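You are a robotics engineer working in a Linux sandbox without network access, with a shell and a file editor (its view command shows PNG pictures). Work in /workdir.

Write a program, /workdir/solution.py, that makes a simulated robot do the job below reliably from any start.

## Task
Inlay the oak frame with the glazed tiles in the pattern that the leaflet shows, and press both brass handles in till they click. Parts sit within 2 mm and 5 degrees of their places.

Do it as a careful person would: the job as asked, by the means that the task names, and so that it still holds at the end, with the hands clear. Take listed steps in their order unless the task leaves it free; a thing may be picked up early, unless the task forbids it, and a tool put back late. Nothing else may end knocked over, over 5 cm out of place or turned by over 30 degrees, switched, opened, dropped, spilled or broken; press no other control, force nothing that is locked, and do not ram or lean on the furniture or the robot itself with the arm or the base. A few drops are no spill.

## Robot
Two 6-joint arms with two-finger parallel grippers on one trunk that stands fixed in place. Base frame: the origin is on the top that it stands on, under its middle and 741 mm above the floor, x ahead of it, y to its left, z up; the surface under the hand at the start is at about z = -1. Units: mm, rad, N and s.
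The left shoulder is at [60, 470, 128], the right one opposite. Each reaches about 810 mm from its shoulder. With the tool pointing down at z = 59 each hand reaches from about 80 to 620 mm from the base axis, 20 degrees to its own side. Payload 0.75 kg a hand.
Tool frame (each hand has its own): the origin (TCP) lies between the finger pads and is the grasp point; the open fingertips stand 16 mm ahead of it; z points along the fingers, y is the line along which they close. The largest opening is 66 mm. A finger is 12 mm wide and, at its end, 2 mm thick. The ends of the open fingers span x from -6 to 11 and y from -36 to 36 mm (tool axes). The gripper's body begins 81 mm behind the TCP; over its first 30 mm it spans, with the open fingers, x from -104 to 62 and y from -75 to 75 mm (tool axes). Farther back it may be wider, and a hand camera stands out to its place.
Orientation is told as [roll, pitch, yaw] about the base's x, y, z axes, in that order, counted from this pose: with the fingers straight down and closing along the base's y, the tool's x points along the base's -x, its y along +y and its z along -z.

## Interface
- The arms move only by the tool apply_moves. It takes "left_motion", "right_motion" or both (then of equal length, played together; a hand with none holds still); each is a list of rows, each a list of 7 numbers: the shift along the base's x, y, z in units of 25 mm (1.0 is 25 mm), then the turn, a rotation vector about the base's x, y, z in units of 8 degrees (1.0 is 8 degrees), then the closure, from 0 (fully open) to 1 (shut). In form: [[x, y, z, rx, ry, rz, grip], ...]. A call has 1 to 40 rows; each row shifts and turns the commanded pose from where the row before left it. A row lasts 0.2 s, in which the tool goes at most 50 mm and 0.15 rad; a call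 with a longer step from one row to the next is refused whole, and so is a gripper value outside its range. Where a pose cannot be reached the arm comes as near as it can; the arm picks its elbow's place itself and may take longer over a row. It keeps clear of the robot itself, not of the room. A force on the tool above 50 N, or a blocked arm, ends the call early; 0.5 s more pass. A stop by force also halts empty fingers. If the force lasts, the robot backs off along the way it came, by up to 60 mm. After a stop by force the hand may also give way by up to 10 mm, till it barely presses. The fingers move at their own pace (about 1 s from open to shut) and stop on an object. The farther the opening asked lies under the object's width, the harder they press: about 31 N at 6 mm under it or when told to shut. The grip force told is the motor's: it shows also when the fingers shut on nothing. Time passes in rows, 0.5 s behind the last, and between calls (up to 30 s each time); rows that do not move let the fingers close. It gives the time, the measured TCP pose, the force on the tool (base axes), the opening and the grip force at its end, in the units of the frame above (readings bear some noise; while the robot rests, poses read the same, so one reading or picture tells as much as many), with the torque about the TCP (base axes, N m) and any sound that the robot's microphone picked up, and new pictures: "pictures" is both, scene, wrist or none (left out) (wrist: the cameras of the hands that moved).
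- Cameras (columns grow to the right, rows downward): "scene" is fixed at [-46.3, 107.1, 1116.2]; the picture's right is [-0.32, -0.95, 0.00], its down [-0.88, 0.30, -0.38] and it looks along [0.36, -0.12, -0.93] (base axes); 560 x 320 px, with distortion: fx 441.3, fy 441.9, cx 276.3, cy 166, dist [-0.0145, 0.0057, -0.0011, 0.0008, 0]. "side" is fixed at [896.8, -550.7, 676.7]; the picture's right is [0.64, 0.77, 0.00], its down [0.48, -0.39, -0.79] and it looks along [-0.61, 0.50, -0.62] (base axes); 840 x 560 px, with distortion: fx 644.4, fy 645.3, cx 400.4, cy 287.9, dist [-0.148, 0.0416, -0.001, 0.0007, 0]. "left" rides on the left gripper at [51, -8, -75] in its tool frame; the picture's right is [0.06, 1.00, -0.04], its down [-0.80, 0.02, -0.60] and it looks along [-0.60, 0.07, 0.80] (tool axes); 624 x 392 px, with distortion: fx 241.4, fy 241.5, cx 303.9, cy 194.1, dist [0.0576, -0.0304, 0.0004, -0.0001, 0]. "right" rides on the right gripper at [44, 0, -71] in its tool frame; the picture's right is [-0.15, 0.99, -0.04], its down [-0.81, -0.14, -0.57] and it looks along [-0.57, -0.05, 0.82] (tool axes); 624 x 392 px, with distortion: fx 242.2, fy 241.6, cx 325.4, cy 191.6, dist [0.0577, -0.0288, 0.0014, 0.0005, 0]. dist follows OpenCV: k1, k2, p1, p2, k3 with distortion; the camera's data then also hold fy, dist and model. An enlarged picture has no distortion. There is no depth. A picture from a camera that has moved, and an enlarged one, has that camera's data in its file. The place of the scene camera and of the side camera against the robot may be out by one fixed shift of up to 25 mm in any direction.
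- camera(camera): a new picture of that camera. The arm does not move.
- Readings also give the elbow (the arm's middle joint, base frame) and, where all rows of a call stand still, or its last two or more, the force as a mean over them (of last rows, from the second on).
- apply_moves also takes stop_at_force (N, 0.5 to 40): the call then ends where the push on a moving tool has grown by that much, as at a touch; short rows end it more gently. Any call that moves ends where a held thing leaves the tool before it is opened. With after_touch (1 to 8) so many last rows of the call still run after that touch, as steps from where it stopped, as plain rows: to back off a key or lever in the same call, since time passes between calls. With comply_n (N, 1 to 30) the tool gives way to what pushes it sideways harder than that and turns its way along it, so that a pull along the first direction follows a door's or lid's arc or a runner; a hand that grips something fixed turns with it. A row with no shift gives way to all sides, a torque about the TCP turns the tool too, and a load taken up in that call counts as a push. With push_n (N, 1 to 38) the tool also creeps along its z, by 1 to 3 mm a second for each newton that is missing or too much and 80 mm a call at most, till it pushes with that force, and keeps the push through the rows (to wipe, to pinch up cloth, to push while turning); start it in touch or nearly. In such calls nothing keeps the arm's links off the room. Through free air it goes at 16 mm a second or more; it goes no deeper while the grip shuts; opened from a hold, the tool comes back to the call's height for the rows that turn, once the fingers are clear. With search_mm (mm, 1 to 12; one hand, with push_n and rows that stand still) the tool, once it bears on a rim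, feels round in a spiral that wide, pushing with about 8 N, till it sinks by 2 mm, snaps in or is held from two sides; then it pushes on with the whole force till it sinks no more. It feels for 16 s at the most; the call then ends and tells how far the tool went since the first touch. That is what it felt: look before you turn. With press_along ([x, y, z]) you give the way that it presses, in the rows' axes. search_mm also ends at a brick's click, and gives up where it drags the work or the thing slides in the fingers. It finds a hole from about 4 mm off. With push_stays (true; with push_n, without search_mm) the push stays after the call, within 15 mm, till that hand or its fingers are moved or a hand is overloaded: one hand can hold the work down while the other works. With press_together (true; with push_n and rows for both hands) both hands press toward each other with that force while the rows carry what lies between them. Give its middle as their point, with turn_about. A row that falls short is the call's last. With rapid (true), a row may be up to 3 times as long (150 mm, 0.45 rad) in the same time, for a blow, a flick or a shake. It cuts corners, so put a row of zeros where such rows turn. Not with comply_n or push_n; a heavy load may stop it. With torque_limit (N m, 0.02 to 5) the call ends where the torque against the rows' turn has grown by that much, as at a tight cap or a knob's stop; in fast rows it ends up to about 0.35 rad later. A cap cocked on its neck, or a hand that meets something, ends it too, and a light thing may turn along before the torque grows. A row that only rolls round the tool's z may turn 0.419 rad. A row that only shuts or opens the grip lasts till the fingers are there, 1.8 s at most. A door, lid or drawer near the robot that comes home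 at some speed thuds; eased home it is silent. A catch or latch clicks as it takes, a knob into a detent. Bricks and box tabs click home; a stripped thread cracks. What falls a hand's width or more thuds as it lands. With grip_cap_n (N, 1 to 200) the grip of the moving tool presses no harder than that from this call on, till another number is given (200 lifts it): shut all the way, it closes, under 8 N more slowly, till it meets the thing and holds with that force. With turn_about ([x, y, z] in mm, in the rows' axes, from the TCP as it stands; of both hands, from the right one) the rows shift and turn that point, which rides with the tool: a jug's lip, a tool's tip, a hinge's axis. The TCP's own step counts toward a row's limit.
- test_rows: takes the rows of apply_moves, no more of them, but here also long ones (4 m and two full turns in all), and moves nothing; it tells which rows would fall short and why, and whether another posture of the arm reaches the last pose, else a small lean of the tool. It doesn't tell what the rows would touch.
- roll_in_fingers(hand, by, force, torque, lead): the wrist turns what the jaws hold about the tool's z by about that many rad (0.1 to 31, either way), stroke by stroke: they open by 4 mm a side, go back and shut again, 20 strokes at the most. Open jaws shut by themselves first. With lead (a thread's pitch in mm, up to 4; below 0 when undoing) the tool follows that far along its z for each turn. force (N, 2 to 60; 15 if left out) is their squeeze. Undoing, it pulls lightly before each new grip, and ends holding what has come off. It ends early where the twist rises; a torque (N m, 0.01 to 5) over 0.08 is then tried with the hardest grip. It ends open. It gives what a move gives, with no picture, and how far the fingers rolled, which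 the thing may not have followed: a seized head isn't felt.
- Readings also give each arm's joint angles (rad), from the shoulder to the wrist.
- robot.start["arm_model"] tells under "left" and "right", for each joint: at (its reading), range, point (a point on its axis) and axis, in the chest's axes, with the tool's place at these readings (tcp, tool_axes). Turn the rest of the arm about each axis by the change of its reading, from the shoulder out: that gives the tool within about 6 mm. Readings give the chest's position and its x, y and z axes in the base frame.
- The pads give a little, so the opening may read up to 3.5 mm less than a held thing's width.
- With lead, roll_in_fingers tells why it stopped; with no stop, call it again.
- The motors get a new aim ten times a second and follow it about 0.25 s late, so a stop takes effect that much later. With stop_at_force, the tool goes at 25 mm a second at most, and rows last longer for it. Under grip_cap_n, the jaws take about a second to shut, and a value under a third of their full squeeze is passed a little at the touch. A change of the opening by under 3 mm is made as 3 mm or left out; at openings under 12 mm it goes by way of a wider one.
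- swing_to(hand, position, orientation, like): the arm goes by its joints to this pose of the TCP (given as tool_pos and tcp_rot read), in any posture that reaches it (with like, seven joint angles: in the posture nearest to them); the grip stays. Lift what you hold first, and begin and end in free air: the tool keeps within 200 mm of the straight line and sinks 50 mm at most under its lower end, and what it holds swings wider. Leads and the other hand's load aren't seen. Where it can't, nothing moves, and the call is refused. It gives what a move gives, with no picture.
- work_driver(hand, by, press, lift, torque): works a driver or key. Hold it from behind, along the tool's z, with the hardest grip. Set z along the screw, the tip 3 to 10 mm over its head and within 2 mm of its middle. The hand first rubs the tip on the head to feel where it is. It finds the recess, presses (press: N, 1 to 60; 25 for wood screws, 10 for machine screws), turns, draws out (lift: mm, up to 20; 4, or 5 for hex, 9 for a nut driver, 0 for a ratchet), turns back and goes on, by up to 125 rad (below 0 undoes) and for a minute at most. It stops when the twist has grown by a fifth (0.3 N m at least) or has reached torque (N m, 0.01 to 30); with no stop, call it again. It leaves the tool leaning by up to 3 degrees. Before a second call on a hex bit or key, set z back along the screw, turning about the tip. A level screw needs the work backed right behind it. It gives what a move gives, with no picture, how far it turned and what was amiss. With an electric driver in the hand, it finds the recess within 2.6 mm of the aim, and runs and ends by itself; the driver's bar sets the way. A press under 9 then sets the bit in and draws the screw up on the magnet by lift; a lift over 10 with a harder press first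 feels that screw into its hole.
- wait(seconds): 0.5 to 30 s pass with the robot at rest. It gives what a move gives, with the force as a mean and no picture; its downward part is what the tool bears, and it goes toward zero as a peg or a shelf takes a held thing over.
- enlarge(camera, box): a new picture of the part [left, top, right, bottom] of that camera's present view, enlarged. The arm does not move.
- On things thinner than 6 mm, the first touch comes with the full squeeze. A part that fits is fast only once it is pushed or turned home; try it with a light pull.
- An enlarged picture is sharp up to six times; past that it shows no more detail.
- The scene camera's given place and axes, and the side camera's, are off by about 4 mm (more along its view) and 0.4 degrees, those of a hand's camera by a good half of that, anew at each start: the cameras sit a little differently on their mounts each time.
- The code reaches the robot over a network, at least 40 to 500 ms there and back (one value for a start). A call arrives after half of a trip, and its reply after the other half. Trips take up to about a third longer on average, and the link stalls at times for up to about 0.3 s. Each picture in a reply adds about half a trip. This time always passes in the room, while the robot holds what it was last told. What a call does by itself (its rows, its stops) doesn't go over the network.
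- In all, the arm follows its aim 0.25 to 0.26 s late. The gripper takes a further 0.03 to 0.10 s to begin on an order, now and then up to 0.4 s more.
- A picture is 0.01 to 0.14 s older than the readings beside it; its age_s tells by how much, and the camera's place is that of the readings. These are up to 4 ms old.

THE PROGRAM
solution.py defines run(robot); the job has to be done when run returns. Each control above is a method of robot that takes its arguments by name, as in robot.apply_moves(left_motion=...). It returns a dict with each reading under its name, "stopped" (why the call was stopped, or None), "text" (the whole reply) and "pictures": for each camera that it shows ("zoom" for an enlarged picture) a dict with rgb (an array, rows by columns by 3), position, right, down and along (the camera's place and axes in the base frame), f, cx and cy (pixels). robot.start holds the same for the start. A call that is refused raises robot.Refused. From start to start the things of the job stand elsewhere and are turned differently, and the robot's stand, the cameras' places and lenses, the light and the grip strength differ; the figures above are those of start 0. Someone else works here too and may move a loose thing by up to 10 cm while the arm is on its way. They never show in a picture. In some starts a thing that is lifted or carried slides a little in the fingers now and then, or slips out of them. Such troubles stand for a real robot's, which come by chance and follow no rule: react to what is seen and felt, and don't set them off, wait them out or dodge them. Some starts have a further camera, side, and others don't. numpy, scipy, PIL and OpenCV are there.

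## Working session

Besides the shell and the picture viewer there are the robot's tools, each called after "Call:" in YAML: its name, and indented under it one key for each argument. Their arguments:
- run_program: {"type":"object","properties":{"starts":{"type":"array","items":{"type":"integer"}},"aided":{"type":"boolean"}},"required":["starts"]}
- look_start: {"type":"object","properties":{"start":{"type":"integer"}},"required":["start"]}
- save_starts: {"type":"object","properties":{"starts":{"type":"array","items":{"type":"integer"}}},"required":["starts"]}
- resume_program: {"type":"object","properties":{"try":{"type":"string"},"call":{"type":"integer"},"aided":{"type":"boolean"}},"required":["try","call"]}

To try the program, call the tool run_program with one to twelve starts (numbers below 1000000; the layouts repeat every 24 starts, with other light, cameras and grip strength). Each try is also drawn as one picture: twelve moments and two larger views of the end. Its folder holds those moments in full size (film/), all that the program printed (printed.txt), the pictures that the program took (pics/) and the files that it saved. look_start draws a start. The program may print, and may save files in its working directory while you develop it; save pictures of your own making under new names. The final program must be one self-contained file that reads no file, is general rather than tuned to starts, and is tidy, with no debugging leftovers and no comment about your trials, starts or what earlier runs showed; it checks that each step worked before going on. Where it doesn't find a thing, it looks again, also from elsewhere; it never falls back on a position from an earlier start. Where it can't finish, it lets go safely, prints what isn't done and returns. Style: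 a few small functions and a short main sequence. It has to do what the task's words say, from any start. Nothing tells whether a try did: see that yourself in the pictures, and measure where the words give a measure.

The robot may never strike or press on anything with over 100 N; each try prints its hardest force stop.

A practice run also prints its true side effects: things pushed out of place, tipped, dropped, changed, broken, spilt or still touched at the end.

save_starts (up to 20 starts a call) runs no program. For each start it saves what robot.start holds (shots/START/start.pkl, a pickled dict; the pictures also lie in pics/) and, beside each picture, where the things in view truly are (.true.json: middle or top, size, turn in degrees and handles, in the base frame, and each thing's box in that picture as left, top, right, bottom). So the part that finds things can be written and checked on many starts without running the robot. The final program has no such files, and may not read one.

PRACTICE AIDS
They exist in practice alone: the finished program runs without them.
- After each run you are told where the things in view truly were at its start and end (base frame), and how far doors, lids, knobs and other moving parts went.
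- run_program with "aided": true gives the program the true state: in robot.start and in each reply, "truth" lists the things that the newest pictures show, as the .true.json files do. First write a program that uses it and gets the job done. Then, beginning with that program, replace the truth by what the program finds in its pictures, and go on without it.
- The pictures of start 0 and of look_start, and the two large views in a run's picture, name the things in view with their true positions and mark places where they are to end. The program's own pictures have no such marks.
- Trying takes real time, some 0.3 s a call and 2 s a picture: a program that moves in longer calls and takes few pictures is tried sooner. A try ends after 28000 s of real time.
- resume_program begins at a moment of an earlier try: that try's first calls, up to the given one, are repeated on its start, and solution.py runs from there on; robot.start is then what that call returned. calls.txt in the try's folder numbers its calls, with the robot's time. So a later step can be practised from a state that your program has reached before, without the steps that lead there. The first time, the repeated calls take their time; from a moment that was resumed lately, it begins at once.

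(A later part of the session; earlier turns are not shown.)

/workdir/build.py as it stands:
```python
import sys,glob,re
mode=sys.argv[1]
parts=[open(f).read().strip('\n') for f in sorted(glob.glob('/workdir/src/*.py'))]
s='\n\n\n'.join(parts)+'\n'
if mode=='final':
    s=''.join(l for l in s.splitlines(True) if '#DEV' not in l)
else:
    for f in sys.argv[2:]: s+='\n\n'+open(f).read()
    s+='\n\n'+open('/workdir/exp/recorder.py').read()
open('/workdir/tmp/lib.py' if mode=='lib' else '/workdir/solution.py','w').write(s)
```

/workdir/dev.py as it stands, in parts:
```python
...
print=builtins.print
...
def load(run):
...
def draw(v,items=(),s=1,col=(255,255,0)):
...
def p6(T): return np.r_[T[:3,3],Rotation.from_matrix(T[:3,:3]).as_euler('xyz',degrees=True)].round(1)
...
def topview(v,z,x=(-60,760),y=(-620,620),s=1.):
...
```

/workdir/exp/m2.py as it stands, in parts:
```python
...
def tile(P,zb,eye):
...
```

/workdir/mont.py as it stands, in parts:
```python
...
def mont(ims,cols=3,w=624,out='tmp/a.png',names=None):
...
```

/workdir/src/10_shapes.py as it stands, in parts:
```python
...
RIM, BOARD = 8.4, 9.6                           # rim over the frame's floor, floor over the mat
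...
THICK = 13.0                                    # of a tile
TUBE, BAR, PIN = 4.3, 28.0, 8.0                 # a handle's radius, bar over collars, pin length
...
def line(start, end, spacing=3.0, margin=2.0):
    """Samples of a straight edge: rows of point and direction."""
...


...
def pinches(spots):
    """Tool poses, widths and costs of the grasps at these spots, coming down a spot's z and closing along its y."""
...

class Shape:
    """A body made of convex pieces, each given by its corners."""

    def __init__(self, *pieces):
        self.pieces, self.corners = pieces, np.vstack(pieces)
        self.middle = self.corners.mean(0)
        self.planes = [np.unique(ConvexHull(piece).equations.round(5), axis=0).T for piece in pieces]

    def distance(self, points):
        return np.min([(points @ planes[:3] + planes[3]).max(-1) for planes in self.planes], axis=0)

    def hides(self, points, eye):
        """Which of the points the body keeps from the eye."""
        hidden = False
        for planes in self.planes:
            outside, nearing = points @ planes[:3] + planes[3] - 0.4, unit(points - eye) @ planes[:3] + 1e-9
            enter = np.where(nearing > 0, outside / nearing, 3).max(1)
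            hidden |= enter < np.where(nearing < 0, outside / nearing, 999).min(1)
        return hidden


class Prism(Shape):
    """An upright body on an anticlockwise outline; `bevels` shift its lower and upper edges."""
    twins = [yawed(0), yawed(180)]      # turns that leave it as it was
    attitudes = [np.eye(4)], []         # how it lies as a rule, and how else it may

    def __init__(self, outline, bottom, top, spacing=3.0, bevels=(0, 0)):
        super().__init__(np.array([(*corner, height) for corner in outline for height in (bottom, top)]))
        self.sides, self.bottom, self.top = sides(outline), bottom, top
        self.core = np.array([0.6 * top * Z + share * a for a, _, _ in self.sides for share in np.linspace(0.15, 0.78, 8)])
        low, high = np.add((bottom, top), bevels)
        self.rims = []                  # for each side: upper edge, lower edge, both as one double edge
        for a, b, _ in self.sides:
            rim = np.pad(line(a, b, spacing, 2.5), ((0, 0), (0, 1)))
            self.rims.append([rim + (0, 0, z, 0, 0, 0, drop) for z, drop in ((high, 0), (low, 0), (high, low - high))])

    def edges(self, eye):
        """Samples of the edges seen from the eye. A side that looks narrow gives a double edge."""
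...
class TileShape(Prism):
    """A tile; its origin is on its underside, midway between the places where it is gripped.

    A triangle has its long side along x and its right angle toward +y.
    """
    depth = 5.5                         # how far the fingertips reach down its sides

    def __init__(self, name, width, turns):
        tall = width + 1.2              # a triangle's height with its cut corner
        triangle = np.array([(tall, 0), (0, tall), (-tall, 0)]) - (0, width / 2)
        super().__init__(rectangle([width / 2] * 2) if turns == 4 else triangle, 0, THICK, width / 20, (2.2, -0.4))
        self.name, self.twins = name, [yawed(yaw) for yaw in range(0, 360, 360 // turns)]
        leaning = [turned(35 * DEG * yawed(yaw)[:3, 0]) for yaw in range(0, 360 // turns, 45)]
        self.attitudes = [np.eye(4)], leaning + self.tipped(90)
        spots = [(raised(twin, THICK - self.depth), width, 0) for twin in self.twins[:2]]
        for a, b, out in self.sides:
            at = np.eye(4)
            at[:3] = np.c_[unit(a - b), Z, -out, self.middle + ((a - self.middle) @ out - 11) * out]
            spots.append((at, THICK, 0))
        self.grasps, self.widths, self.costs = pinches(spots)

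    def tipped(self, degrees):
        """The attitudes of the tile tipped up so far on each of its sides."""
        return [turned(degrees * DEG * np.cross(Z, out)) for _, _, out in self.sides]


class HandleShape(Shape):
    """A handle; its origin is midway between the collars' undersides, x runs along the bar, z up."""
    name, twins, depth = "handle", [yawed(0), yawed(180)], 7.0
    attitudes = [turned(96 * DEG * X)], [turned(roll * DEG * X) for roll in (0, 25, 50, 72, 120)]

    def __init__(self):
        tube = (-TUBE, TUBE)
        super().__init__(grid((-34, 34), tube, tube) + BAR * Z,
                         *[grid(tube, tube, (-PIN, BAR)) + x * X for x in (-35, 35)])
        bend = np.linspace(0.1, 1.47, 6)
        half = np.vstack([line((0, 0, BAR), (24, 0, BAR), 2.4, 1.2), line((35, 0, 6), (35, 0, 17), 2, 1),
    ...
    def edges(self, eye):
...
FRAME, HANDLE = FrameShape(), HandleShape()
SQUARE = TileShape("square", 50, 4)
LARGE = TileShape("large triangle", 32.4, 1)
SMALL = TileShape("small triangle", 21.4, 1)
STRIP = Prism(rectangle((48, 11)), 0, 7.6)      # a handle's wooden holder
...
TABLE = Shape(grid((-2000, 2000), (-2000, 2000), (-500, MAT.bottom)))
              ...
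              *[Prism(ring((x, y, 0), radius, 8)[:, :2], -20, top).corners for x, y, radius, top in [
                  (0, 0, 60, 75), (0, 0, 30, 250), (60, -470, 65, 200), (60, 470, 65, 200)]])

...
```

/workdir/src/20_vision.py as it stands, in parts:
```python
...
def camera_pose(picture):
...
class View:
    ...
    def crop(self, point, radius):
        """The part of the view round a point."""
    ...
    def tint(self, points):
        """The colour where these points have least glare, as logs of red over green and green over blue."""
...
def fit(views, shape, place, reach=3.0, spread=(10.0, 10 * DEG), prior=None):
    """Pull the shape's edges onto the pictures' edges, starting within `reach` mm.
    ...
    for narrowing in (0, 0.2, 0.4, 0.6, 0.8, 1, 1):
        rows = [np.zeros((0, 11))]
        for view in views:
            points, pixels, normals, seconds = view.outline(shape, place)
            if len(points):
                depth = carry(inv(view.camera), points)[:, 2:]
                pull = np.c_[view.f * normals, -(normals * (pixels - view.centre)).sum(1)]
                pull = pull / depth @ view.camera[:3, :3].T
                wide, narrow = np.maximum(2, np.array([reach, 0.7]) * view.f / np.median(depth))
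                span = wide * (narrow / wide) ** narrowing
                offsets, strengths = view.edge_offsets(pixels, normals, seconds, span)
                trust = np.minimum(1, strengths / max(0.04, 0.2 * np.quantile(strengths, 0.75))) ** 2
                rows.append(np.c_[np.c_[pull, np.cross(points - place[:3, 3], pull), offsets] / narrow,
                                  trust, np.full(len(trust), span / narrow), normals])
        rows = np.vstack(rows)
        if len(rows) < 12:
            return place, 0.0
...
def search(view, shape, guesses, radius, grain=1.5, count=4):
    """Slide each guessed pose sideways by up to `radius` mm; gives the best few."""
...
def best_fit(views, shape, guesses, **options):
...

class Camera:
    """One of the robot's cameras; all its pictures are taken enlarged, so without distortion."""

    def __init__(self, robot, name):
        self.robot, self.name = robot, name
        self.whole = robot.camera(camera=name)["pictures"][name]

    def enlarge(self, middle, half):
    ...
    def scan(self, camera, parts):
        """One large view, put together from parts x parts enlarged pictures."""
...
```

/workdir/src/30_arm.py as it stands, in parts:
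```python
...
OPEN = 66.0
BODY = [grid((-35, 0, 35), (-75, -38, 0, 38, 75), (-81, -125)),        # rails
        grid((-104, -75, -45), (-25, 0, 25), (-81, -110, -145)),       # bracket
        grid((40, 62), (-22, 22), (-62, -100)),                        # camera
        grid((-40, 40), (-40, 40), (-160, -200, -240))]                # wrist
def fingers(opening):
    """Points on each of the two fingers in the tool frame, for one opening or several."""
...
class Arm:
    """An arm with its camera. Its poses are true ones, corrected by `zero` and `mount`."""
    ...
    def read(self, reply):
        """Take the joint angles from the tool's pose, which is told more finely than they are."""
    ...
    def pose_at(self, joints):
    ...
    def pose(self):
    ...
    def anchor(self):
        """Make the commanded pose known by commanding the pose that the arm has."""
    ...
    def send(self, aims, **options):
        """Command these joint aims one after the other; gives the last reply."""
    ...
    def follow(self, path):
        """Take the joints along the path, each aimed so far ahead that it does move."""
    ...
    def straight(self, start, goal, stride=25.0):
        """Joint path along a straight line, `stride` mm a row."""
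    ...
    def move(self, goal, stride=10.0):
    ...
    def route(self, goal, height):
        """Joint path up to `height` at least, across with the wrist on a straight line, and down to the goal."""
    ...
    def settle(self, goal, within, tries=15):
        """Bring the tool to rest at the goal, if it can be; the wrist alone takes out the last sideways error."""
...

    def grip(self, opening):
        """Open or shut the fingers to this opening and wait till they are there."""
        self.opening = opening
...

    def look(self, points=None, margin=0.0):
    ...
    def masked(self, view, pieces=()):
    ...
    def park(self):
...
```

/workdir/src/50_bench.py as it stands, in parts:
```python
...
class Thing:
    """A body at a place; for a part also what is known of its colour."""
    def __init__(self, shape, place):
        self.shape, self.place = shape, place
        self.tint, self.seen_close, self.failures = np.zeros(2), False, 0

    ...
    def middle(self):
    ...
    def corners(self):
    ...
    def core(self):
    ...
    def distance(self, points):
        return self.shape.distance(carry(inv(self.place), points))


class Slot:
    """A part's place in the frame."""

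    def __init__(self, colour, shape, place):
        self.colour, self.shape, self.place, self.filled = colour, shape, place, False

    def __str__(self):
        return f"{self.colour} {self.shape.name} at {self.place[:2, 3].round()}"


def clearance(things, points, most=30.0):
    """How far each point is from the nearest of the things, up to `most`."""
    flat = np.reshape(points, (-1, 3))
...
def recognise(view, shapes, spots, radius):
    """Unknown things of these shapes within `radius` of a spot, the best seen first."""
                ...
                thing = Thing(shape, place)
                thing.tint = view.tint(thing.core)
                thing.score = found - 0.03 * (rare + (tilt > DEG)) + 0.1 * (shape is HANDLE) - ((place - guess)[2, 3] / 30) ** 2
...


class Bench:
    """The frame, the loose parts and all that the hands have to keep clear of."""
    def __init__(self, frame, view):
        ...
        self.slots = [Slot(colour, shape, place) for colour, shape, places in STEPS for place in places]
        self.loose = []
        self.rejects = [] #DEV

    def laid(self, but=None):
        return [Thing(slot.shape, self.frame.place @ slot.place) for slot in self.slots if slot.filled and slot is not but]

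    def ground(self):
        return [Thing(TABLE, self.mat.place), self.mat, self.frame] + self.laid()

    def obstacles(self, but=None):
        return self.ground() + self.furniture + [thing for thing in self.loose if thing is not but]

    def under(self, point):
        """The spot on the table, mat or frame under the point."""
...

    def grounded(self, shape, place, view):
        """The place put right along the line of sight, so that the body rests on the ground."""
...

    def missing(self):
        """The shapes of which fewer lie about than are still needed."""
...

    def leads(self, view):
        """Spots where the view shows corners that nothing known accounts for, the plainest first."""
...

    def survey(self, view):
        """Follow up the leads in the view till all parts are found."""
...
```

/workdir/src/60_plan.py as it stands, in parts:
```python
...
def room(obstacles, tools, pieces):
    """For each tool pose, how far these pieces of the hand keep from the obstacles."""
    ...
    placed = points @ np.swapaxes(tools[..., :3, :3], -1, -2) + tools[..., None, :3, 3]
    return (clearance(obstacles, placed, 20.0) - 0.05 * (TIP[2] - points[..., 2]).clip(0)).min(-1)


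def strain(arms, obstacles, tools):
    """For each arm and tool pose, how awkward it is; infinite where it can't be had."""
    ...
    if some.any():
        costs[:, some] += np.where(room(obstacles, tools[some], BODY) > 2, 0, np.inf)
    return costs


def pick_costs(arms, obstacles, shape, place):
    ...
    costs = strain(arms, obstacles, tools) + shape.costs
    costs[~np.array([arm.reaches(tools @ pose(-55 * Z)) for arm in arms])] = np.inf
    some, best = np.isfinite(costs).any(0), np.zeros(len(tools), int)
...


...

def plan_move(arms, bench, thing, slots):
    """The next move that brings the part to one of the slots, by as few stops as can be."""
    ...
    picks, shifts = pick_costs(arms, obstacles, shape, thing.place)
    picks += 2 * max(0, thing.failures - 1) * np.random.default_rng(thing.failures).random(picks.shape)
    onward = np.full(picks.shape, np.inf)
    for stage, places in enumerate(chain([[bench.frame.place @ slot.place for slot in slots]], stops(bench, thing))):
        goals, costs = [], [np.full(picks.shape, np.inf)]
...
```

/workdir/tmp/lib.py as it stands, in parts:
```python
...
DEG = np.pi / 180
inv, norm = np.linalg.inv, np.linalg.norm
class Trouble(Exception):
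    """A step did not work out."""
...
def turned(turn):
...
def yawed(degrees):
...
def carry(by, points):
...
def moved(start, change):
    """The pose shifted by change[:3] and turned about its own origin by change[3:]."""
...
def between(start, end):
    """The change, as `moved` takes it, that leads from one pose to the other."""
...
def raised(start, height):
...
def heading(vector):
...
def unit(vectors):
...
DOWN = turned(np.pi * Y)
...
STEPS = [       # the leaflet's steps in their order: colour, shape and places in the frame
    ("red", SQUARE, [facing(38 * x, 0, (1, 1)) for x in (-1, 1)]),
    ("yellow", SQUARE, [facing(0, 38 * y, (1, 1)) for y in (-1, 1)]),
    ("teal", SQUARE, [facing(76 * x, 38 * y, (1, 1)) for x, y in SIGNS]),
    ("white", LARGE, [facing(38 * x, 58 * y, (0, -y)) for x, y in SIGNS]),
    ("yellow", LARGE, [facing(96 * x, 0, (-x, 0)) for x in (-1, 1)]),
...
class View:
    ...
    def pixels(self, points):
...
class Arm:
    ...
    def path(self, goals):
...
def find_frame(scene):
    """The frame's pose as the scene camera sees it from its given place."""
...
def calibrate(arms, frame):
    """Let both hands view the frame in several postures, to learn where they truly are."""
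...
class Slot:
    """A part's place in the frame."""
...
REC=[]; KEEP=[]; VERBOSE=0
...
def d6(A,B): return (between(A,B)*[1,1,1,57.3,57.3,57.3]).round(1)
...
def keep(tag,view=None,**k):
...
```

View /workdir/tmp/a.png

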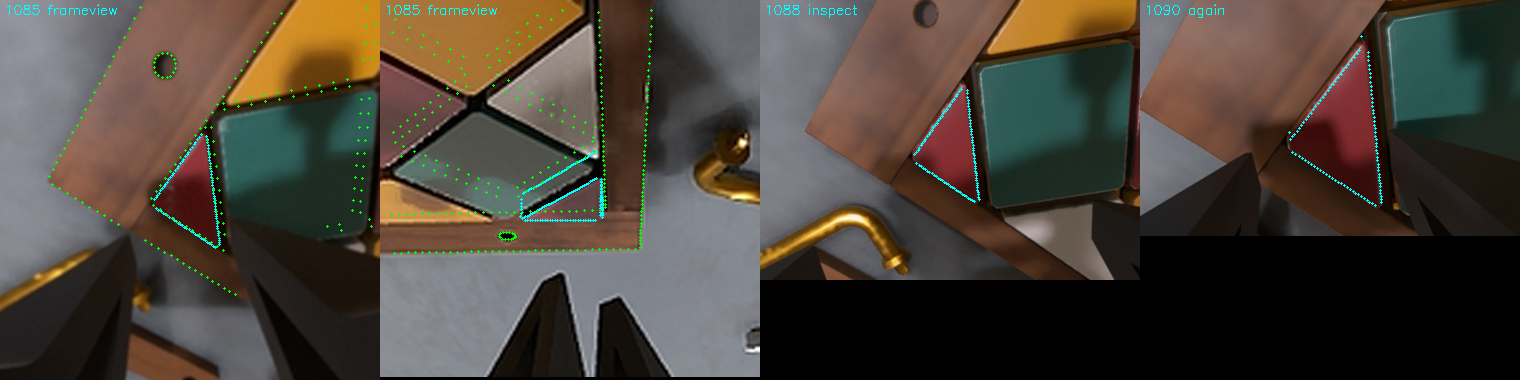

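```bash
cd /workdir && cat > tmp/t.py <<'E'
import sys; sys.path.insert(0,"/workdir")
from dev import *
slots=[Slot(c,s,p) for c,s,ps in STEPS for p in ps][:18]
for run in('013_start24','013_start31','013_start35'):
    st,rec,K,view=load(run); fr=K[0]['frame']; S=[k for k in K if k['tag']=='scan']
    def pat(v):
        o=[]
        for s in slots:
            c,r=v.pixels(carry(fr@s.place,s.shape.core)).astype(int).T; o.append(np.median(v.tones[r,c],axis=0))
        return np.array(o)
    b=pat(view(S[0]))
    for k in (S[1],S[-3],S[-2]): print(run,k['call'],norm(pat(view(k))-b,axis=1))
E
OMP_NUM_THREADS=1 python3 tmp/t.py
```

```text
013_start24 154 [0.42 0.   0.01 0.03 0.01 0.01 0.01 0.01 0.01 0.01 0.01 0.   0.01 0.01 0.01 0.01 0.01 0.01]
013_start24 435 [0.42 0.   0.01 0.94 0.01 0.01 0.01 0.01 0.   0.06 0.01 0.04 0.01 0.01 0.01 0.01 0.01 0.02]
013_start24 858 [0.41 0.01 0.04 0.93 0.78 0.06 0.02 0.02 0.9  0.93 0.01 0.03 0.65 1.17 0.04 0.36 0.02 0.02]
013_start31 95 [0.01 0.01 0.01 0.01 0.01 0.01 0.01 0.01 0.01 0.01 0.01 0.01 0.01 0.01 0.01 0.01 0.01 0.01]
013_start31 1213 [0.26 0.05 0.5  0.54 0.54 0.14 0.02 0.02 0.74 0.82 0.05 0.06 0.47 0.68 0.3  0.3  0.03 0.04]
013_start31 1244 [0.26 0.06 0.5  0.53 0.55 0.15 0.02 0.02 0.74 0.82 0.05 0.07 0.46 0.68 0.26 0.27 0.03 0.05]
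013_start35 403 [0.31 0.41 0.85 0.88 0.82 0.05 0.02 0.02 0.9  0.86 0.03 0.06 0.64 0.01 0.04 0.01 0.01 0.02]
013_start35 650 [0.31 0.41 0.85 0.88 0.82 0.05 0.02 0.05 0.9  0.86 0.02 0.06 0.64 1.4  0.05 0.01 0.01 0.02]
013_start35 796 [0.31 0.41 0.85 0.87 0.82 0.06 0.02 0.05 0.9  0.85 0.02 0.06 0.65 1.4  0.33 0.29 0.01 0.02]
```

```bash
cd /workdir && python3 - <<'E'
s=open('src/10_shapes.py').read()
s=s.replace("(60, -470, 65, 200), (60, 470, 65, 200)","(60, -470, 78, 200), (60, 470, 78, 200)")
s=s.replace('''"""An upright body on an anticlockwise outline; `bevels` shift its lower and upper edges."""''','''"""An upright body on an anticlockwise outline, maybe on a foot and with a bevel round its top."""''')
s=s.replace("spacing=3.0, bevels=(0, 0)):","spacing=3.0, foot=0.0, bevel=0.0):")
s=s.replace('''        low, high = np.add((bottom, top), bevels)
        self.rims = []                  # for each side: upper edge, lower edge, both as one double edge
        for a, b, _ in self.sides:
            rim = np.pad(line(a, b, spacing, 2.5), ((0, 0), (0, 1)))
''','''        low, high = bottom + foot, top - bevel
        self.rims = []                  # for each side: upper edge, lower edge, both as one double edge
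        for a, b, out in self.sides:
            rim = np.pad(line(a - out * bevel / 2, b - out * bevel / 2, spacing, 2.5), ((0, 0), (0, 1)))
''')
s=s.replace("width / 20, (2.2, -0.4))","width / 20, 2.2, 0.4)")
s=s.replace('''    depth = 5.5                         # how far the fingertips reach down its sides
''','''    depth = 5.5                         # how far the fingertips reach down its sides
    play = 0.4, 0.4, 0.4, 0.15 * DEG, 0.15 * DEG, 0.4 * DEG         # doubt about its pose in the fingers
''')
s=s.replace('''name, twins, depth = "handle", [yawed(0), yawed(180)], 7.0''','''name, twins, depth, play = "handle", [yawed(0), yawed(180)], 7.0, (1.0, 1.5 * DEG)''')
open('src/10_shapes.py','w').write(s)

s=open('src/20_vision.py').read()
s=s.replace("np.array([reach, 0.7])","np.array([reach, 1.1])")
s=s.replace('''class Camera:''','''def track(views, shape, place, spread):
    """Fit a part that should be near this place, unless it has plainly shifted."""
    near, found = fit(views, shape, place, 3, spread)
    free, better = fit(views, shape, place, 6, (5, 10 * DEG))
    print('      track', round(found, 2), round(better, 2), d6(near, free)) if better > found + 0.1 else 0 #DEV
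    if max(found, better) < 0.35:
        raise Trouble(f"the {shape.name} was lost from sight")
    return (free, True) if better > found + 0.2 else (near, False)


class Camera:''')
open('src/20_vision.py','w').write(s)

s=open('src/30_arm.py').read()
s=s.replace('''    def grip(self, opening):''','''    def yielding(self, force):
        """How far the joints have to be aimed beyond where they are for the tool to push with this force."""
        levers = [(self.pose_at(self.joints + turn) - self.pose)[:3, 3] for turn in np.eye(6) / 1000]
        return np.array([3, 3, 3, 8, 8, 0]) / 1000 * (levers @ force)

    def grip(self, opening):''')
open('src/30_arm.py','w').write(s)

s=open('src/50_bench.py').read()
s=s.replace("self.tint, self.seen_close, self.failures = np.zeros(2), False, 0","self.tint, self.seen_close, self.score = np.zeros(2), False, 1.0")
s=s.replace('''        return self.shape.distance(carry(inv(self.place), points))
''','''        return self.shape.distance(carry(inv(self.place), points))

    def misfit(self, goal):
        """How far its corners are from where they would be at the goal: sideways and in height."""
        gaps = self.corners - carry(self.nearest(goal), self.shape.corners)
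        return norm(gaps[:, :2], axis=1).max(), abs(gaps[:, 2]).max()

    def nearest(self, goal):
        """Of the poses that come to the same as the goal, the one that is least turned from its own."""
        return max((goal @ twin for twin in self.shape.twins), key=lambda place: place[:3, 0] @ self.place[:3, 0])

    def note_colour(self, view):
        """Glare only ever pales a glaze, so the strongest tint seen is kept."""
        self.tint = max(self.tint, view.tint(self.core), key=norm)
''')
s=s.replace("thing.tint = view.tint(thing.core)","thing.note_colour(view)")
s=s.replace('''        self.loose = []
        self.rejects = [] #DEV
''','''        self.loose, self.doubtful, self.empty = [], [], []
        self.bare = self.patches(view)

    def place(self, slot):
        return self.frame.place @ slot.place

    def patches(self, view):
        """The tone that the view shows at each slot."""
        pixels = [view.pixels(carry(self.place(slot), slot.shape.core)).astype(int).T for slot in self.slots]
        return np.array([np.median(view.tones[rows, columns], axis=0) for columns, rows in pixels])

    def slot_at(self, thing):
        """The slot of its shape that the thing lies in, or nearly so."""
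        return next((slot for slot in self.slots if slot.shape is thing.shape and thing.misfit(self.place(slot))[0] < 9), None)
''')
s=s.replace("Thing(slot.shape, self.frame.place @ slot.place) for slot in self.slots if slot.filled and slot is not but]","Thing(slot.shape, self.place(slot)) for slot in self.slots if slot.filled]")
s=s.replace("def laid(self, but=None):","def laid(self):")
s=s.replace('''        return [Thing(TABLE, self.mat.place), self.mat, self.frame] + self.laid()
''','''        strips = [thing for thing in self.loose if thing.shape is STRIP]
        return [Thing(TABLE, self.mat.place), self.mat, self.frame] + self.laid() + strips
''')
s=s.replace("[thing for thing in self.loose if thing is not but]","[thing for thing in self.loose if thing is not but]")
a=s.index('    def grounded('); b=s.index('    def missing(')
s=s[:a]+'''    def put_right(self, thing, view):
        """Shift the thing along the line of sight till it rests on the ground, and level it on even ground."""
        tilt, rough = np.cross(thing.place[:3, 2], Z), np.ptp([self.under(point)[2] for point in [*thing.corners, *thing.core[::4]]])
        if norm(tilt) < (4 if rough > 1 else 12) * DEG:
            thing.place = pose(thing.middle, tilt) @ pose(-thing.middle) @ thing.place
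        shifts = np.outer(np.arange(16, -9, -0.25), unit((view.camera - thing.place)[:3, 3]))
        touching = clearance(self.ground(), thing.corners + shifts[:, None]).min(1) < 0.1
        thing.place = pose(shifts[touching.argmax()] * touching.any()) @ thing.place

'''+s[b:]
a=s.index('    def survey(')
s=s[:a]+'''    def renew(self, view):
        """Forget the loose things; see where the frame now is, and which slots are plainly empty."""
        guesses = [self.frame.place @ yawed(yaw) for yaw in range(-30, 31, 2)]
        place, found = best_fit([view], FRAME, [self.frame.place] + search(view, FRAME, guesses, 110, 2),
                                reach=6, spread=(10, 10, 0.01, 1e-4, 1e-4, 2 * DEG))
        print('  renew', round(found, 2), d6(self.frame.place, place)) #DEV
        if found > 0.3 and self.frame.misfit(place)[0] > 0.7:
            self.frame.place = place
        self.empty = [slot for slot, change in zip(self.slots, self.patches(view) - self.bare)
                      if norm(change) < 0.18 and not slot.filled and slot.shape is not HANDLE]
        self.loose, self.doubtful = [], []

    def survey(self, view):
        """Follow up the leads in the view till all parts are found."""
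        view.known = self.loose + self.laid()
        for spot in islice(self.leads(view), 18 + len(self.slots) - len(view.known)):
            if not self.missing():
                break
            print('   lead', spot.round()) if VERBOSE else 0 #DEV
            for thing in recognise(view.crop(spot, 110), (SQUARE, LARGE, SMALL, HANDLE, STRIP), [spot], 40):
                if self.slot_at(thing) not in self.empty and clearance(view.known, thing.core).min() > -0.5:
                    self.put_right(thing, view)
                    print('      ', getattr(thing.shape, 'name', 'strip'), p6(thing.place), round(thing.score, 2), thing.tint) if VERBOSE else 0 #DEV
                    for things in (self.loose, view.known) if thing.score > 0.78 else [self.doubtful]:
                        things.append(thing)
'''
open('src/50_bench.py','w').write(s)

s=open('src/60_plan.py').read()
s=s.replace('''def plan_move(arms, bench, thing, slots):''','''def easiest(arms, obstacles, spots):
    """The arm and tool pose that bring the fingertips to one of the spots with least strain."""
    tools, _, costs = pinches([(spot, 0, 0) for spot in spots])
    costs = costs + strain(arms, obstacles, tools)
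    if costs.min() == np.inf:
        raise Trouble(f"no hand gets to {spots[0][:3, 3].round()}")
    arm, tool = np.unravel_index(costs.argmin(), costs.shape)
    return arms[arm], tools[tool]


def plan_move(arms, bench, thing, slots, failures):''')
s=s.replace("2 * max(0, thing.failures - 1) * np.random.default_rng(thing.failures)","2 * max(0, failures - 1) * np.random.default_rng(failures)")
s=s.replace("[[bench.frame.place @ slot.place for slot in slots]]","[map(bench.place, slots)]")
s=s.replace("clearance(obstacles, placed, 20.0)","clearance(obstacles, placed, 22.0)")
open('src/60_plan.py','w').write(s)
s=open('src/10_shapes.py').read()
s=s.replace('''    """A body made of convex pieces, each given by its corners."""
''','''    """A body made of convex pieces, each given by its corners."""
    twins = [yawed(0), yawed(180)]      # turns that leave it as it was
    attitudes = [np.eye(4)], []         # how it lies as a rule, and how else it may
''')
s=s.replace('''round its top."""
    twins = [yawed(0), yawed(180)]      # turns that leave it as it was
    attitudes = [np.eye(4)], []         # how it lies as a rule, and how else it may
''','''round its top."""
''')
s=s.replace('name, twins, depth, play = "handle", [yawed(0), yawed(180)], 7.0,','name, depth, play = "handle", 7.0,')
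open('src/10_shapes.py','w').write(s)
E
cat > src/70_job.py <<'E'
# ---------------------------------------------------------------- the robot at the bench

class Worker:
    """Both arms and the scene camera at the bench."""

    def __init__(self, robot):
        self.arms, self.scene = [Arm(robot, "left"), Arm(robot, "right")], Camera(robot, "scene")
        self.stand_clear()
        seen = find_frame(self.scene)
        frame = calibrate(self.arms, seen)
        self.scene_pose = frame @ inv(seen) @ camera_pose(self.scene.whole)
        view = self.scene.scan(self.scene_pose, 4)
        keep('cal', frame=frame, seen=seen, arms={a.name: (a.zero, a.mount) for a in self.arms}); print('frame', p6(frame)) #DEV
        self.bench = Bench(frame, view)

    def other(self, arm):
        return self.arms[arm is self.arms[0]]

    def stand_clear(self):
        for arm in self.arms:
            arm.anchor()
            arm.park()
            arm.grip(OPEN)

    def go(self, arm, goal, load=()):
        """Travel to the goal as low as the way is clear; `load` holds points of a carried part."""
        pieces = [*fingers(max(arm.width, arm.opening)), *BODY, *load]
        for height, gap in ((62, 8), (80, 8), (100, 6), (130, 3), (170, 0), (220, -5)):
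            height += self.bench.mat.place[2, 3]
            path = arm.route(goal, height)
            tools = np.array([arm.pose_at(joints) for ends in zip([arm.joints, *path], path) for joints in np.linspace(*ends, 3)])
            if room(self.bench.obstacles(), tools[tools[:, 2, 3] > height - 2], pieces).min() > gap:
                return arm.follow(path)
        raise Trouble(f"the {arm.name} hand has no clear way")

    def watch(self, arm, point):
        """Bring the hand's camera to look at the point from the arm's own side."""
        arm.opening = OPEN
        self.go(arm, pose(point + (0, 215 * arm.side, 155)) @ yawed(-90 * arm.side) @ turned(-45 * DEG * Y) @ DOWN)

    def reach(self, arm, goal, opening):
        """Send the empty hand to the goal, once the other one is out of its way."""
        other, arm.opening = self.other(arm), opening
        if other.side * other.pose[1, 3] < 400 or other.pose[2, 3] < 150:
            self.watch(other, np.array([320, 200 * other.side, 20]))
        self.go(arm, goal)

    def take_stock(self):
        """Find the loose parts anew: with the scene camera, and with the hands' cameras if some are missing."""
        self.stand_clear()
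        view = self.scene.scan(self.scene_pose, 4)
        self.bench.renew(view)
        self.bench.survey(view)
        keep('scan', view, frame=self.bench.frame.place, filled=[s.filled for s in self.bench.slots]); print('  missing', [getattr(s, 'name', 'strip') for s in self.bench.missing()]) #DEV
        for (x, y, z, pitch), arm in product([(440, 130, 140, 0), (400, 370, 220, 0.45), (230, 150, 200, 0.2)], self.arms):
            if self.bench.missing():
                self.reach(arm, pose((x, y * arm.side, z), pitch * Y) @ DOWN, OPEN)
                view = arm.masked(arm.camera.scan(arm.pose @ arm.mount, 2))
                self.bench.survey(view)
                keep('hscan', view); print('  missing', [getattr(s, 'name', 'strip') for s in self.bench.missing()]) #DEV
        keep('stock', loose=[(getattr(t.shape, 'name', 'strip'), t.place, t.tint, t.score) for t in self.bench.loose]) #DEV

    def frame_views(self, arm, part):
        """Views from both hands of the frame and the part, their cameras put right by the frame."""
        bench, watcher = self.bench, self.other(arm)
        views = [arm.look(), arm.masked(watcher.look(bench.frame.corners, 15), BODY)]
        self.note = '' #DEV
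        for view in views:
            view.blockers = bench.laid() + [part]
            place, found = fit([view], FRAME, bench.frame.place, 4, (1.0, 0.2 * DEG))
            keep('frameview', view, nominal=bench.frame.place, frame=place, part=part.place, shape=part.shape.name, filled=[s.filled for s in bench.slots]); self.note += ' F%.2f %s' % (found, d6(bench.frame.place, place)) #DEV
            view.camera = bench.frame.place @ inv(place) @ view.camera
            view.blockers = bench.laid() + [bench.frame]
        if found < 0.4:
            raise Trouble("the frame is not where it was")
        return views

    def touch(self, spots, opening):
        """Set the fingertips down on one of the spots; gives the arm."""
        arm, tool = easiest(self.arms, self.bench.obstacles(), spots)
        self.reach(arm, raised(tool, 9), opening)
        arm.settle(raised(tool, 4), 0.8)
        arm.move(raised(tool, -1), 3)
        return arm

    def press(self, handle):
        """Press the handle down with two fingertips on its bar; tells whether it clicked."""
        arm = self.touch([pose(carry(handle.place, BAR * Z) + TUBE * Z, (heading(handle.place[:, 0]) + np.pi / 2) * Z)], 36)
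        start, rest, give, clicked = arm.pose, arm.aim, arm.yielding(-Z), False
        for force in range(8, 50, 5):
            if not clicked and arm.force[2] < 41:
                reply = arm.send(list(np.linspace(arm.aim, rest + force * give, 3)[1:]))
                clicked = "click" in reply["text"]
                print('   press', force, arm.force, d6(start, arm.pose), arm.width, [l for l in reply['text'].split('\n') if not l.startswith(('left', 'right', 'chest', 't:'))]) #DEV
        arm.send(list(np.linspace(arm.aim, rest, 4)[1:]))
        arm.move(raised(start, 25))
        return clicked

    def nudge(self, tile, goal):
        """Slide a tile that rides on its pocket's edge toward its place, with the fingertips on top of it."""
        top, home = (carry(place, (*tile.shape.middle[:2], THICK)) for place in (tile.place, tile.nearest(goal)))
        way = unit((home - top + 20 * tile.place[:3, 2]) * (1, 1, 0))
        arm = self.touch([pose(top) @ yawed(yaw) for yaw in range(0, 180, 30)], 0)
        start, give = arm.pose, arm.yielding(-3 * Z)
        arm.follow([joints + give for joints in arm.straight(start, pose(4 * way) @ start, 1)])
        arm.move(raised(arm.pose, 30))

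    def seat(self, part, slot):
        """See to it that a part at its slot is right home."""
        goal, fast = self.bench.place(slot), part.shape is not HANDLE
        for _ in range(4):
            arm = min(self.arms, key=lambda arm: norm(arm.pose[:3, 3] - goal[:3, 3]))
            if abs(self.other(arm).pose[1, 3] - goal[1, 3]) > 240:
                self.watch(self.other(arm), goal[:3, 3])
            views = self.frame_views(arm, part)
            part.place, _ = track(views, part.shape, part.place, (2, 2, *np.resize(part.shape.play, 6)[2:]) if part.shape is not HANDLE else (3, 4 * DEG))
            aside, height = part.misfit(goal)
            keep('measure', place=part.place); print('  SEAT', slot, round(aside, 2), round(height, 2), d6(part.nearest(goal), part.place), self.note) #DEV
            if fast and aside < 1.9 and height < 1.5:
                slot.filled = True
                return self.bench.loose.remove(part)
            if part.shape is HANDLE:
                fast = self.press(part) or fast
            else:
                self.nudge(part, goal)
                part.place = goal
        raise Trouble(f"the {slot} does not go home")
E
cat > src/80_errand.py <<'E'
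# ---------------------------------------------------------------- moving one part

class Errand:
    """One part's move from where it lies to one of the slots, or to a stop on the way."""

    def __init__(self, worker, part, slots, failures):
        self.worker, self.bench, self.part, self.shape = worker, worker.bench, part, part.shape
        self.slots, self.failures = slots, failures
        self.arm = self.plan = self.origin = None
        self.held = None                # the part's pose in the tool frame while it is gripped

    def inspect(self):
        """Find the part again from close by."""
        part, view = self.part, self.arm.look([self.part.middle], 70)
        view.known = [thing for thing in self.bench.loose if thing is not part and thing.shape is part.shape]
        guesses = [found.place for found in recognise(view, [self.shape], [self.bench.under(part.middle)], 28)[:3]]
        prior = part.place #DEV
        part.place, found = best_fit([view], self.shape, [part.place] + guesses, reach=4)
        keep('inspect', view, shape=self.shape.name, place=part.place, prior=prior, found=found); free = part.place #DEV
        if found < 0.55:
            raise Trouble(f"a {self.shape.name} is not where it was seen")
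        part.tint, part.seen_close = part.tint * (1 if part.seen_close else 0.6), True
        part.note_colour(view)
        if self.bench.slot_at(part) is None:
            self.bench.put_right(part, view)
        print('  inspect', self.arm.name[0], round(found, 2), p6(part.place), d6(part.place, free), view.tint(part.core)) #DEV

    def look_over(self):
        """Take a first close look with the hand that gets there best."""
        spots = [pose(self.part.middle + 62 * Z) @ yawed(yaw) for yaw in range(0, 180, 20)]
        self.arm, tool = easiest(self.worker.arms, self.bench.obstacles(), spots)
        self.worker.reach(self.arm, tool, OPEN)
        self.inspect()

    def approach(self):
        """Plan the move and bring the hand over the part, till the plan stands the look from there."""
        for _ in range(5):
            self.plan = plan = plan_move(self.worker.arms, self.bench, self.part, self.slots, self.failures)
            over = self.part.place @ plan.grasp @ pose(-45 * Z)
            if plan.arm is self.arm and abs(self.arm.path([over])[0] - self.arm.joints).max() < 0.4:
                return
            self.arm = plan.arm
            self.worker.reach(self.arm, over, OPEN)
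            self.inspect()
        raise Trouble(f"no grasp of the {self.shape.name} stands a closer look")

    def look_again(self, spread):
        view = self.arm.look(self.part.corners, 10)
        prior = self.part.place; keep('again', view, shape=self.shape.name, place=prior) #DEV
        self.part.place, _ = track([view], self.shape, self.part.place, spread)
        self.part.note_colour(view)
        KEEP[-1].update(place=self.part.place, prior=prior); print('  again', d6(inv(self.arm.pose) @ prior, inv(self.arm.pose) @ self.part.place)) #DEV

    def pick(self):
        """Grip the part and lift it."""
        arm, plan, part = self.arm, self.plan, self.part
        arm.opening = plan.width + 10
        arm.move(part.place @ plan.grasp @ pose(-17 * Z), 14)
        self.look_again((1.5, 1.5, 0.3, *self.shape.play[3:]))
        tool = part.place @ plan.grasp
        arm.settle(tool @ pose(-13 * Z), 1.3, 5)
        arm.move(tool @ pose(-0.7 * Z), 4)
        arm.settle(tool, 0.7, 6)
        held, miss = inv(arm.pose) @ part.place, (inv(tool) @ arm.pose)[:3, 3]
        if norm(miss) < 3:
            arm.grip(max(0, plan.width - 9))
        print('  gripped', miss, arm.width, plan.width, arm.force) #DEV
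        if not -4 < arm.width - plan.width < 2.5:
            self.let_go(10)
            raise Trouble(f"the {self.shape.name} was not gripped well")
        twist = between(inv(plan.grasp), held)
        self.held = moved(held, np.r_[0, plan.aside - (held @ plan.grasp)[1, 3], 0, -twist[3], 0, -twist[5]])
        self.origin = arm.pose
        self.bench.loose.remove(part)
        arm.move(raised(arm.pose, 25))
        part.place = arm.pose @ self.held
        self.look_again(self.shape.play)
        self.held = inv(arm.pose) @ part.place

    def bring(self, goal):
        self.worker.go(self.arm, goal @ inv(self.held), [carry(self.held, self.shape.corners)])

    def let_go(self, gap=6):
        self.held = None
        self.arm.grip(min(OPEN, self.plan.width + gap))
        self.arm.move(self.arm.pose @ pose(-28 * Z))

    def put_back(self):
        """Set the part down where it was taken, if it is still in the hand."""
        for arm in self.worker.arms:
            arm.anchor()
        if self.held is not None and self.arm.width > self.plan.width - 5:
            self.arm.move(raised(self.arm.pose, 15))
            self.bring(raised(self.origin, 8) @ self.held)
            self.arm.settle(raised(self.origin, 2), 1.2, 3)
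            self.let_go()

    def align(self, goal, within, held):
        """Steer the held part to the goal by sight; gives its pose from the tool, as the arm reckons that."""
        arm, part = self.arm, self.part
        for _ in range(8):
            arm.settle(goal @ inv(held), 0.6 * within)
            part.place = arm.pose @ held
            views = self.worker.frame_views(arm, part)
            tool = views[0].camera @ inv(arm.mount)
            part.place, shifted = track(views, self.shape, tool @ self.held, self.shape.play)
            keep('measure', place=part.place); print('   align', np.round(part.misfit(goal), 2), d6(goal, part.place), 'held', d6(self.held, inv(tool) @ part.place), self.worker.note) #DEV
            self.held, held = inv(tool) @ part.place if shifted else self.held, inv(arm.pose) @ part.place
            part.note_colour(views[0])
            if part.colour != self.plan.slot.colour:
                raise Trouble(f"the {self.shape.name} is not {self.plan.slot.colour} after all")
            if np.less(part.misfit(goal), (within, within + 1)).all():
                return held
            within += 0.07
        raise Trouble(f"the {self.shape.name} could not be lined up")

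    def lowest(self, held):
        """How far over the goal the part has to be let go for the opening fingers to touch nothing."""
        heights = np.arange(2.5, 14, 0.5)
        tools = np.array([raised(self.plan.goal, height) @ inv(held) for height in heights])
        return heights[np.minimum(room(self.bench.obstacles(), tools, fingers(self.plan.width + 6)), 1.2).argmax()]

    def insert(self):
        """Line the part up over its slot, lower it in and let it go."""
        arm, part, handle = self.arm, self.part, self.shape is HANDLE
        goal = self.plan.goal @ pose({LARGE: 0.5, SMALL: -0.5}.get(self.shape, 0) * Y)     # a little away from the rim
        self.bring(raised(goal, THICK + 6))
        self.worker.watch(self.worker.other(arm), goal[:3, 3])
        held = self.align(raised(goal, THICK + 4), 1.5, self.held)
        for _ in range(5):
            arm.move(raised(goal, RIM + 2.5) @ inv(held), 3)
            held = self.align(raised(goal, RIM + 2.5), 0.8, held)
            low = raised(goal, 3 if handle else max(4.5, self.lowest(held)))
            arm.move(low @ inv(held), 2)
            arm.settle(low @ inv(held), 0.6, 1 if handle else 6)
            part.place = arm.pose @ held
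            print('   lowered', np.round(part.misfit(low), 2), d6(goal, part.place), arm.force) #DEV
            if np.less(part.misfit(low), (3, 3.2) if handle else (0.9, 2)).all():
                self.let_go(14 if handle else 6)
                part.place = low if handle else self.plan.goal
                return
        raise Trouble(f"the {self.shape.name} did not go in")

    def set_down(self):
        """Leave the part at its stop; a tile that is tipped up is swept over onto its underside."""
        arm, goal = self.arm, raised(self.plan.goal, self.lowest(self.held))
        self.bring(raised(goal, 7))
        arm.settle(goal @ inv(self.held), 0.8, 8)
        if self.plan.width == THICK:
            arm.grip(THICK + 8)
            arm.move(pose(8 * Z - 35 * unit(goal[:3, 2] * (1, 1, 0))) @ arm.pose, 5)
        self.let_go(10)
        self.part.place = self.plan.goal

    def do(self):
        self.look_over()
        slot = self.bench.slot_at(self.part)
        if self.part.colour != self.slots[0].colour:
            return
        if slot not in self.slots or self.failures % 3 == 2:
            self.approach()
            self.pick()
            slot = self.plan.slot
            (self.insert if slot else self.set_down)()
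            self.bench.loose.append(self.part)
        if slot:
            self.worker.seat(self.part, slot)


def choose(bench, slot, failures):
    """The loose part to try next for this kind of slot."""
    parts = [part for part in bench.loose if part.shape is slot.shape and part.colour == slot.colour]
    parts = parts or [part for part in bench.loose if part.shape is slot.shape and not part.seen_close]
    if parts:
        parts.sort(key=lambda part: (part.colour != "white", not part.seen_close, bench.frame.distance(part.middle)))
        return parts[failures // 3 % len(parts)]
    parts = [part for part in bench.doubtful if part.shape is slot.shape and clearance(bench.loose, part.core).min() > -0.5]
    if not parts:
        raise Trouble(f"no {slot.colour} {slot.shape.name} was found")
    part = sorted(parts, key=lambda part: -part.score)[failures % min(3, len(parts))]
    bench.doubtful.remove(part)
    bench.loose.append(part)
    return part


def fill(worker, slots):
    """Fill the slots of one step of the leaflet; after any trouble, tidy up and look afresh."""
    failures = 0
    for _ in range(10 * len(slots)):
        open_slots, errand = [slot for slot in slots if not slot.filled], None
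        if not open_slots or failures > 7:
            return
        try:
            errand = Errand(worker, choose(worker.bench, slots[0], failures), open_slots, failures)
            print('NEXT', slots[0].colour, slots[0].shape.name, p6(errand.part.place), errand.part.tint, 't=', REC[-1][2].get('t')) #DEV
            errand.do()
            failures *= not any(slot.filled for slot in open_slots)
        except Trouble as trouble:
            print('TROUBLE', trouble, [f.name for f in traceback.extract_tb(trouble.__traceback__)][2:]) #DEV
            failures += 1
            if errand:
                errand.put_back()
            worker.take_stock()


def run(robot):
    worker = Worker(robot)
    worker.take_stock()
    for colour, shape, _ in STEPS[FIRST:]:
        fill(worker, [slot for slot in worker.bench.slots if (slot.colour, slot.shape) == (colour, shape)])
    worker.stand_clear()
    print('RESULT', [str(slot) for slot in worker.bench.slots if not slot.filled]) #DEV
    keep('end', worker.scene.look(worker.scene_pose, worker.bench.frame.corners, 20), frame=worker.bench.frame.place) #DEV
FIRST = 0 #DEV
E
sed -i 's/name, depth, play = "handle", 7.0, (1.0, 1.5 \* DEG)/name, depth, play = "handle", 7.0, np.repeat([1.0, 1.5 * DEG], 3)/' src/10_shapes.py
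sed -i 's/(2, 2, \*np.resize(part.shape.play, 6)\[2:\]) if part.shape is not HANDLE else (3, 4 \* DEG))/(2, 2, *part.shape.play[2:5], 2 * DEG))/' src/70_job.py
sed -i 's/tools @ pose(-55 \* Z)/tools @ pose(-45 * Z)/' src/60_plan.py
python3 - <<'E'
s=open('/workdir/src/60_plan.py').read()
s=s.replace("room(obstacles, tools[some], BODY) > 2","room(obstacles, tools[some], BODY + [piece - 45 * Z for piece in BODY[1::2]]) > 2")
s=s.replace("clearance(obstacles, placed, 22.0)","clearance(obstacles, placed, 24.0)")
open('/workdir/src/60_plan.py','w').write(s)
E
echo 'FIRST=6' > exp/e_handles.py
cat > exp/t_survey.py <<'E'
import sys; sys.path.insert(0,"/workdir")
from dev import *
import dev
from multiprocessing import Pool
def go(run):
    run,_,call=run.partition(':')
    st,rec,K,view=load(run); fr=K[0]['frame']; S=[k for k in K if k['tag']=='scan']; k=[k for k in S if k['call']>=int(call or 0)][0]; v=view(k); t=time.time()
    n=[0]; r0=recognise
    def spy(*a): n[0]+=1; return r0(*a)
    dev.recognise=spy
    b=Bench(fr,view(S[0]))
    for s,f in zip(b.slots,k.get('filled',[])): s.filled=f
    b.renew(v); b.survey(v); dev.recognise=r0
    O=lambda L:[f"{(t_.colour[0]+t_.shape.name[:2]) if t_.shape is not STRIP else 'st'}{round(t_.score*100)}"+('/%d'%(np.arccos(t_.place[2,2])/DEG) if t_.place[2,2]<.99 else '') for t_ in L]; o=O([t for t in b.loose if t.score<.9])
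    print(run[-3:],n[0],'%.0fs'%(time.time()-t),len(b.loose),[getattr(s,'name','strip') for s in b.missing()],' '.join(sorted(o,key=lambda s:s[1:3]+s[0])),'| DOUBT',' '.join(sorted(set(O([r for r in b.doubtful if r.score>.65])))))
    v.clear[:]=1; v.rgb=draw(v,[(t.shape,t.place) for t in b.loose],col=(255,0,255))[...,::-1]
    return topview(v,fr[2,3],(20,620),(-600,600),.8)
runs=sys.argv[1:]
if len(runs)==1: dev.VERBOSE=1
cv2.setNumThreads(1)
with Pool(2) as p: ims=p.map(go,runs)
mont(ims[:6],min(2,len(ims)),960)
if ims[6:]: mont(ims[6:12],2,960,'tmp/b.png')
E
OMP_NUM_THREADS=1 python3 exp/t_survey.py 013_start24 013_start31; python3 build.py dev exp/e_handles.py
```

```text
  renew 0.96 [ 0.  0.  0.  0.  0. -0.]
t24 38 25s 30 ['small triangle'] bha90/95 bha90/95 wla88 wla84 wla83 ysq88 ysq89 | DOUBT rsm66/84 rsm67 rsm68 rsm68/25 rsm70 rsm72 rsm74 rsm75 rsm76 wla66 wla68 wla69 wla70 wla76 wla78 ysq71/14 ysq78/10
  renew 0.95 [-0.1 -0.   0.   0.  -0.  -0. ]
t31 25 15s 33 [] wla78/15 yla87/31 tsq81/12 | DOUBT rsm66 rsm66/93 rsm68 rsm70 rsm71 wla77/11
```

```bash
cd /workdir && OMP_NUM_THREADS=1 python3 exp/t_survey.py 013_start31 >/dev/null
```

```text
(no output)
```

View /workdir/tmp/a.png

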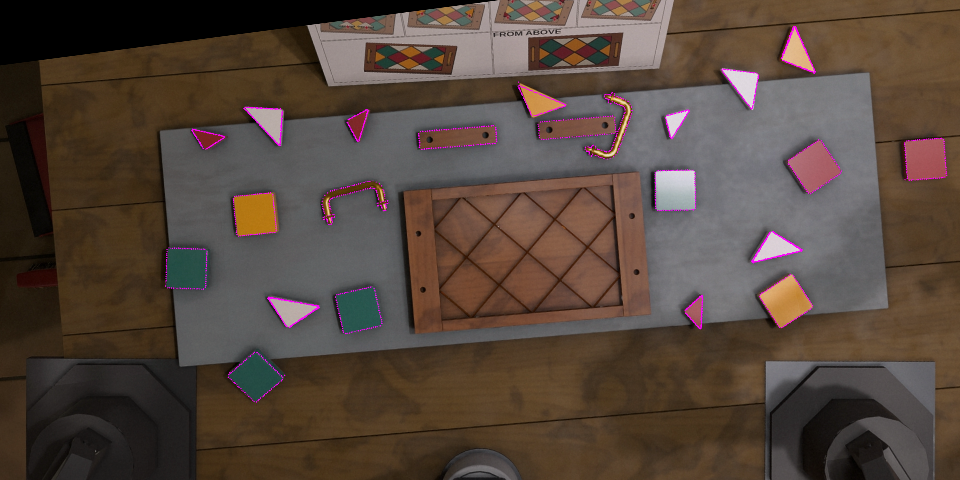

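```bash
cd /workdir && python3 - <<'E'
s=open('src/50_bench.py').read()
s=s.replace('''                if self.slot_at(thing) not in self.empty and clearance(view.known, thing.core).min() > -0.5:
                    self.put_right(thing, view)
''','''                pocket = self.slot_at(thing) in self.empty
                self.put_right(thing, view)
                if not pocket and clearance(view.known, thing.core).min() > -0.5:
''')
s=s.replace('''        tilt, rough = np.cross(thing.place[:3, 2], Z), np.ptp([self.under(point)[2] for point in [*thing.corners, *thing.core[::4]]])
''','''        if self.slot_at(thing):
            return
        tilt, rough = np.cross(thing.place[:3, 2], Z), np.ptp([self.under(point)[2] for point in thing.core[3::4]])
''')
open('src/50_bench.py','w').write(s)
s=open('src/80_errand.py').read()
s=s.replace('''        if self.bench.slot_at(part) is None:
            self.bench.put_right(part, view)
''','''        self.bench.put_right(part, view)
''')
open('src/80_errand.py','w').write(s)
E
OMP_NUM_THREADS=1 python3 exp/t_survey.py 013_start24 013_start31; python3 build.py dev exp/e_handles.py
```

```text
  renew 0.95 [-0.1 -0.   0.   0.  -0.  -0. ]
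t31 25 17s 27 [] yla87/31 tsq81/12 | DOUBT rsm66 rsm66/93 rsm68 rsm70 rsm71
  renew 0.96 [ 0.  0.  0.  0.  0. -0.]
t24 38 27s 26 ['small triangle'] bha90/95 bha90/95 wla88 wla84 wla83 ysq88 | DOUBT rsm66/84 rsm67 rsm68 rsm68/25 rsm70 rsm72 rsm74 rsm75 rsm76 wla66 wla69 wla70 wla76 ysq71/14 ysq78/10
```

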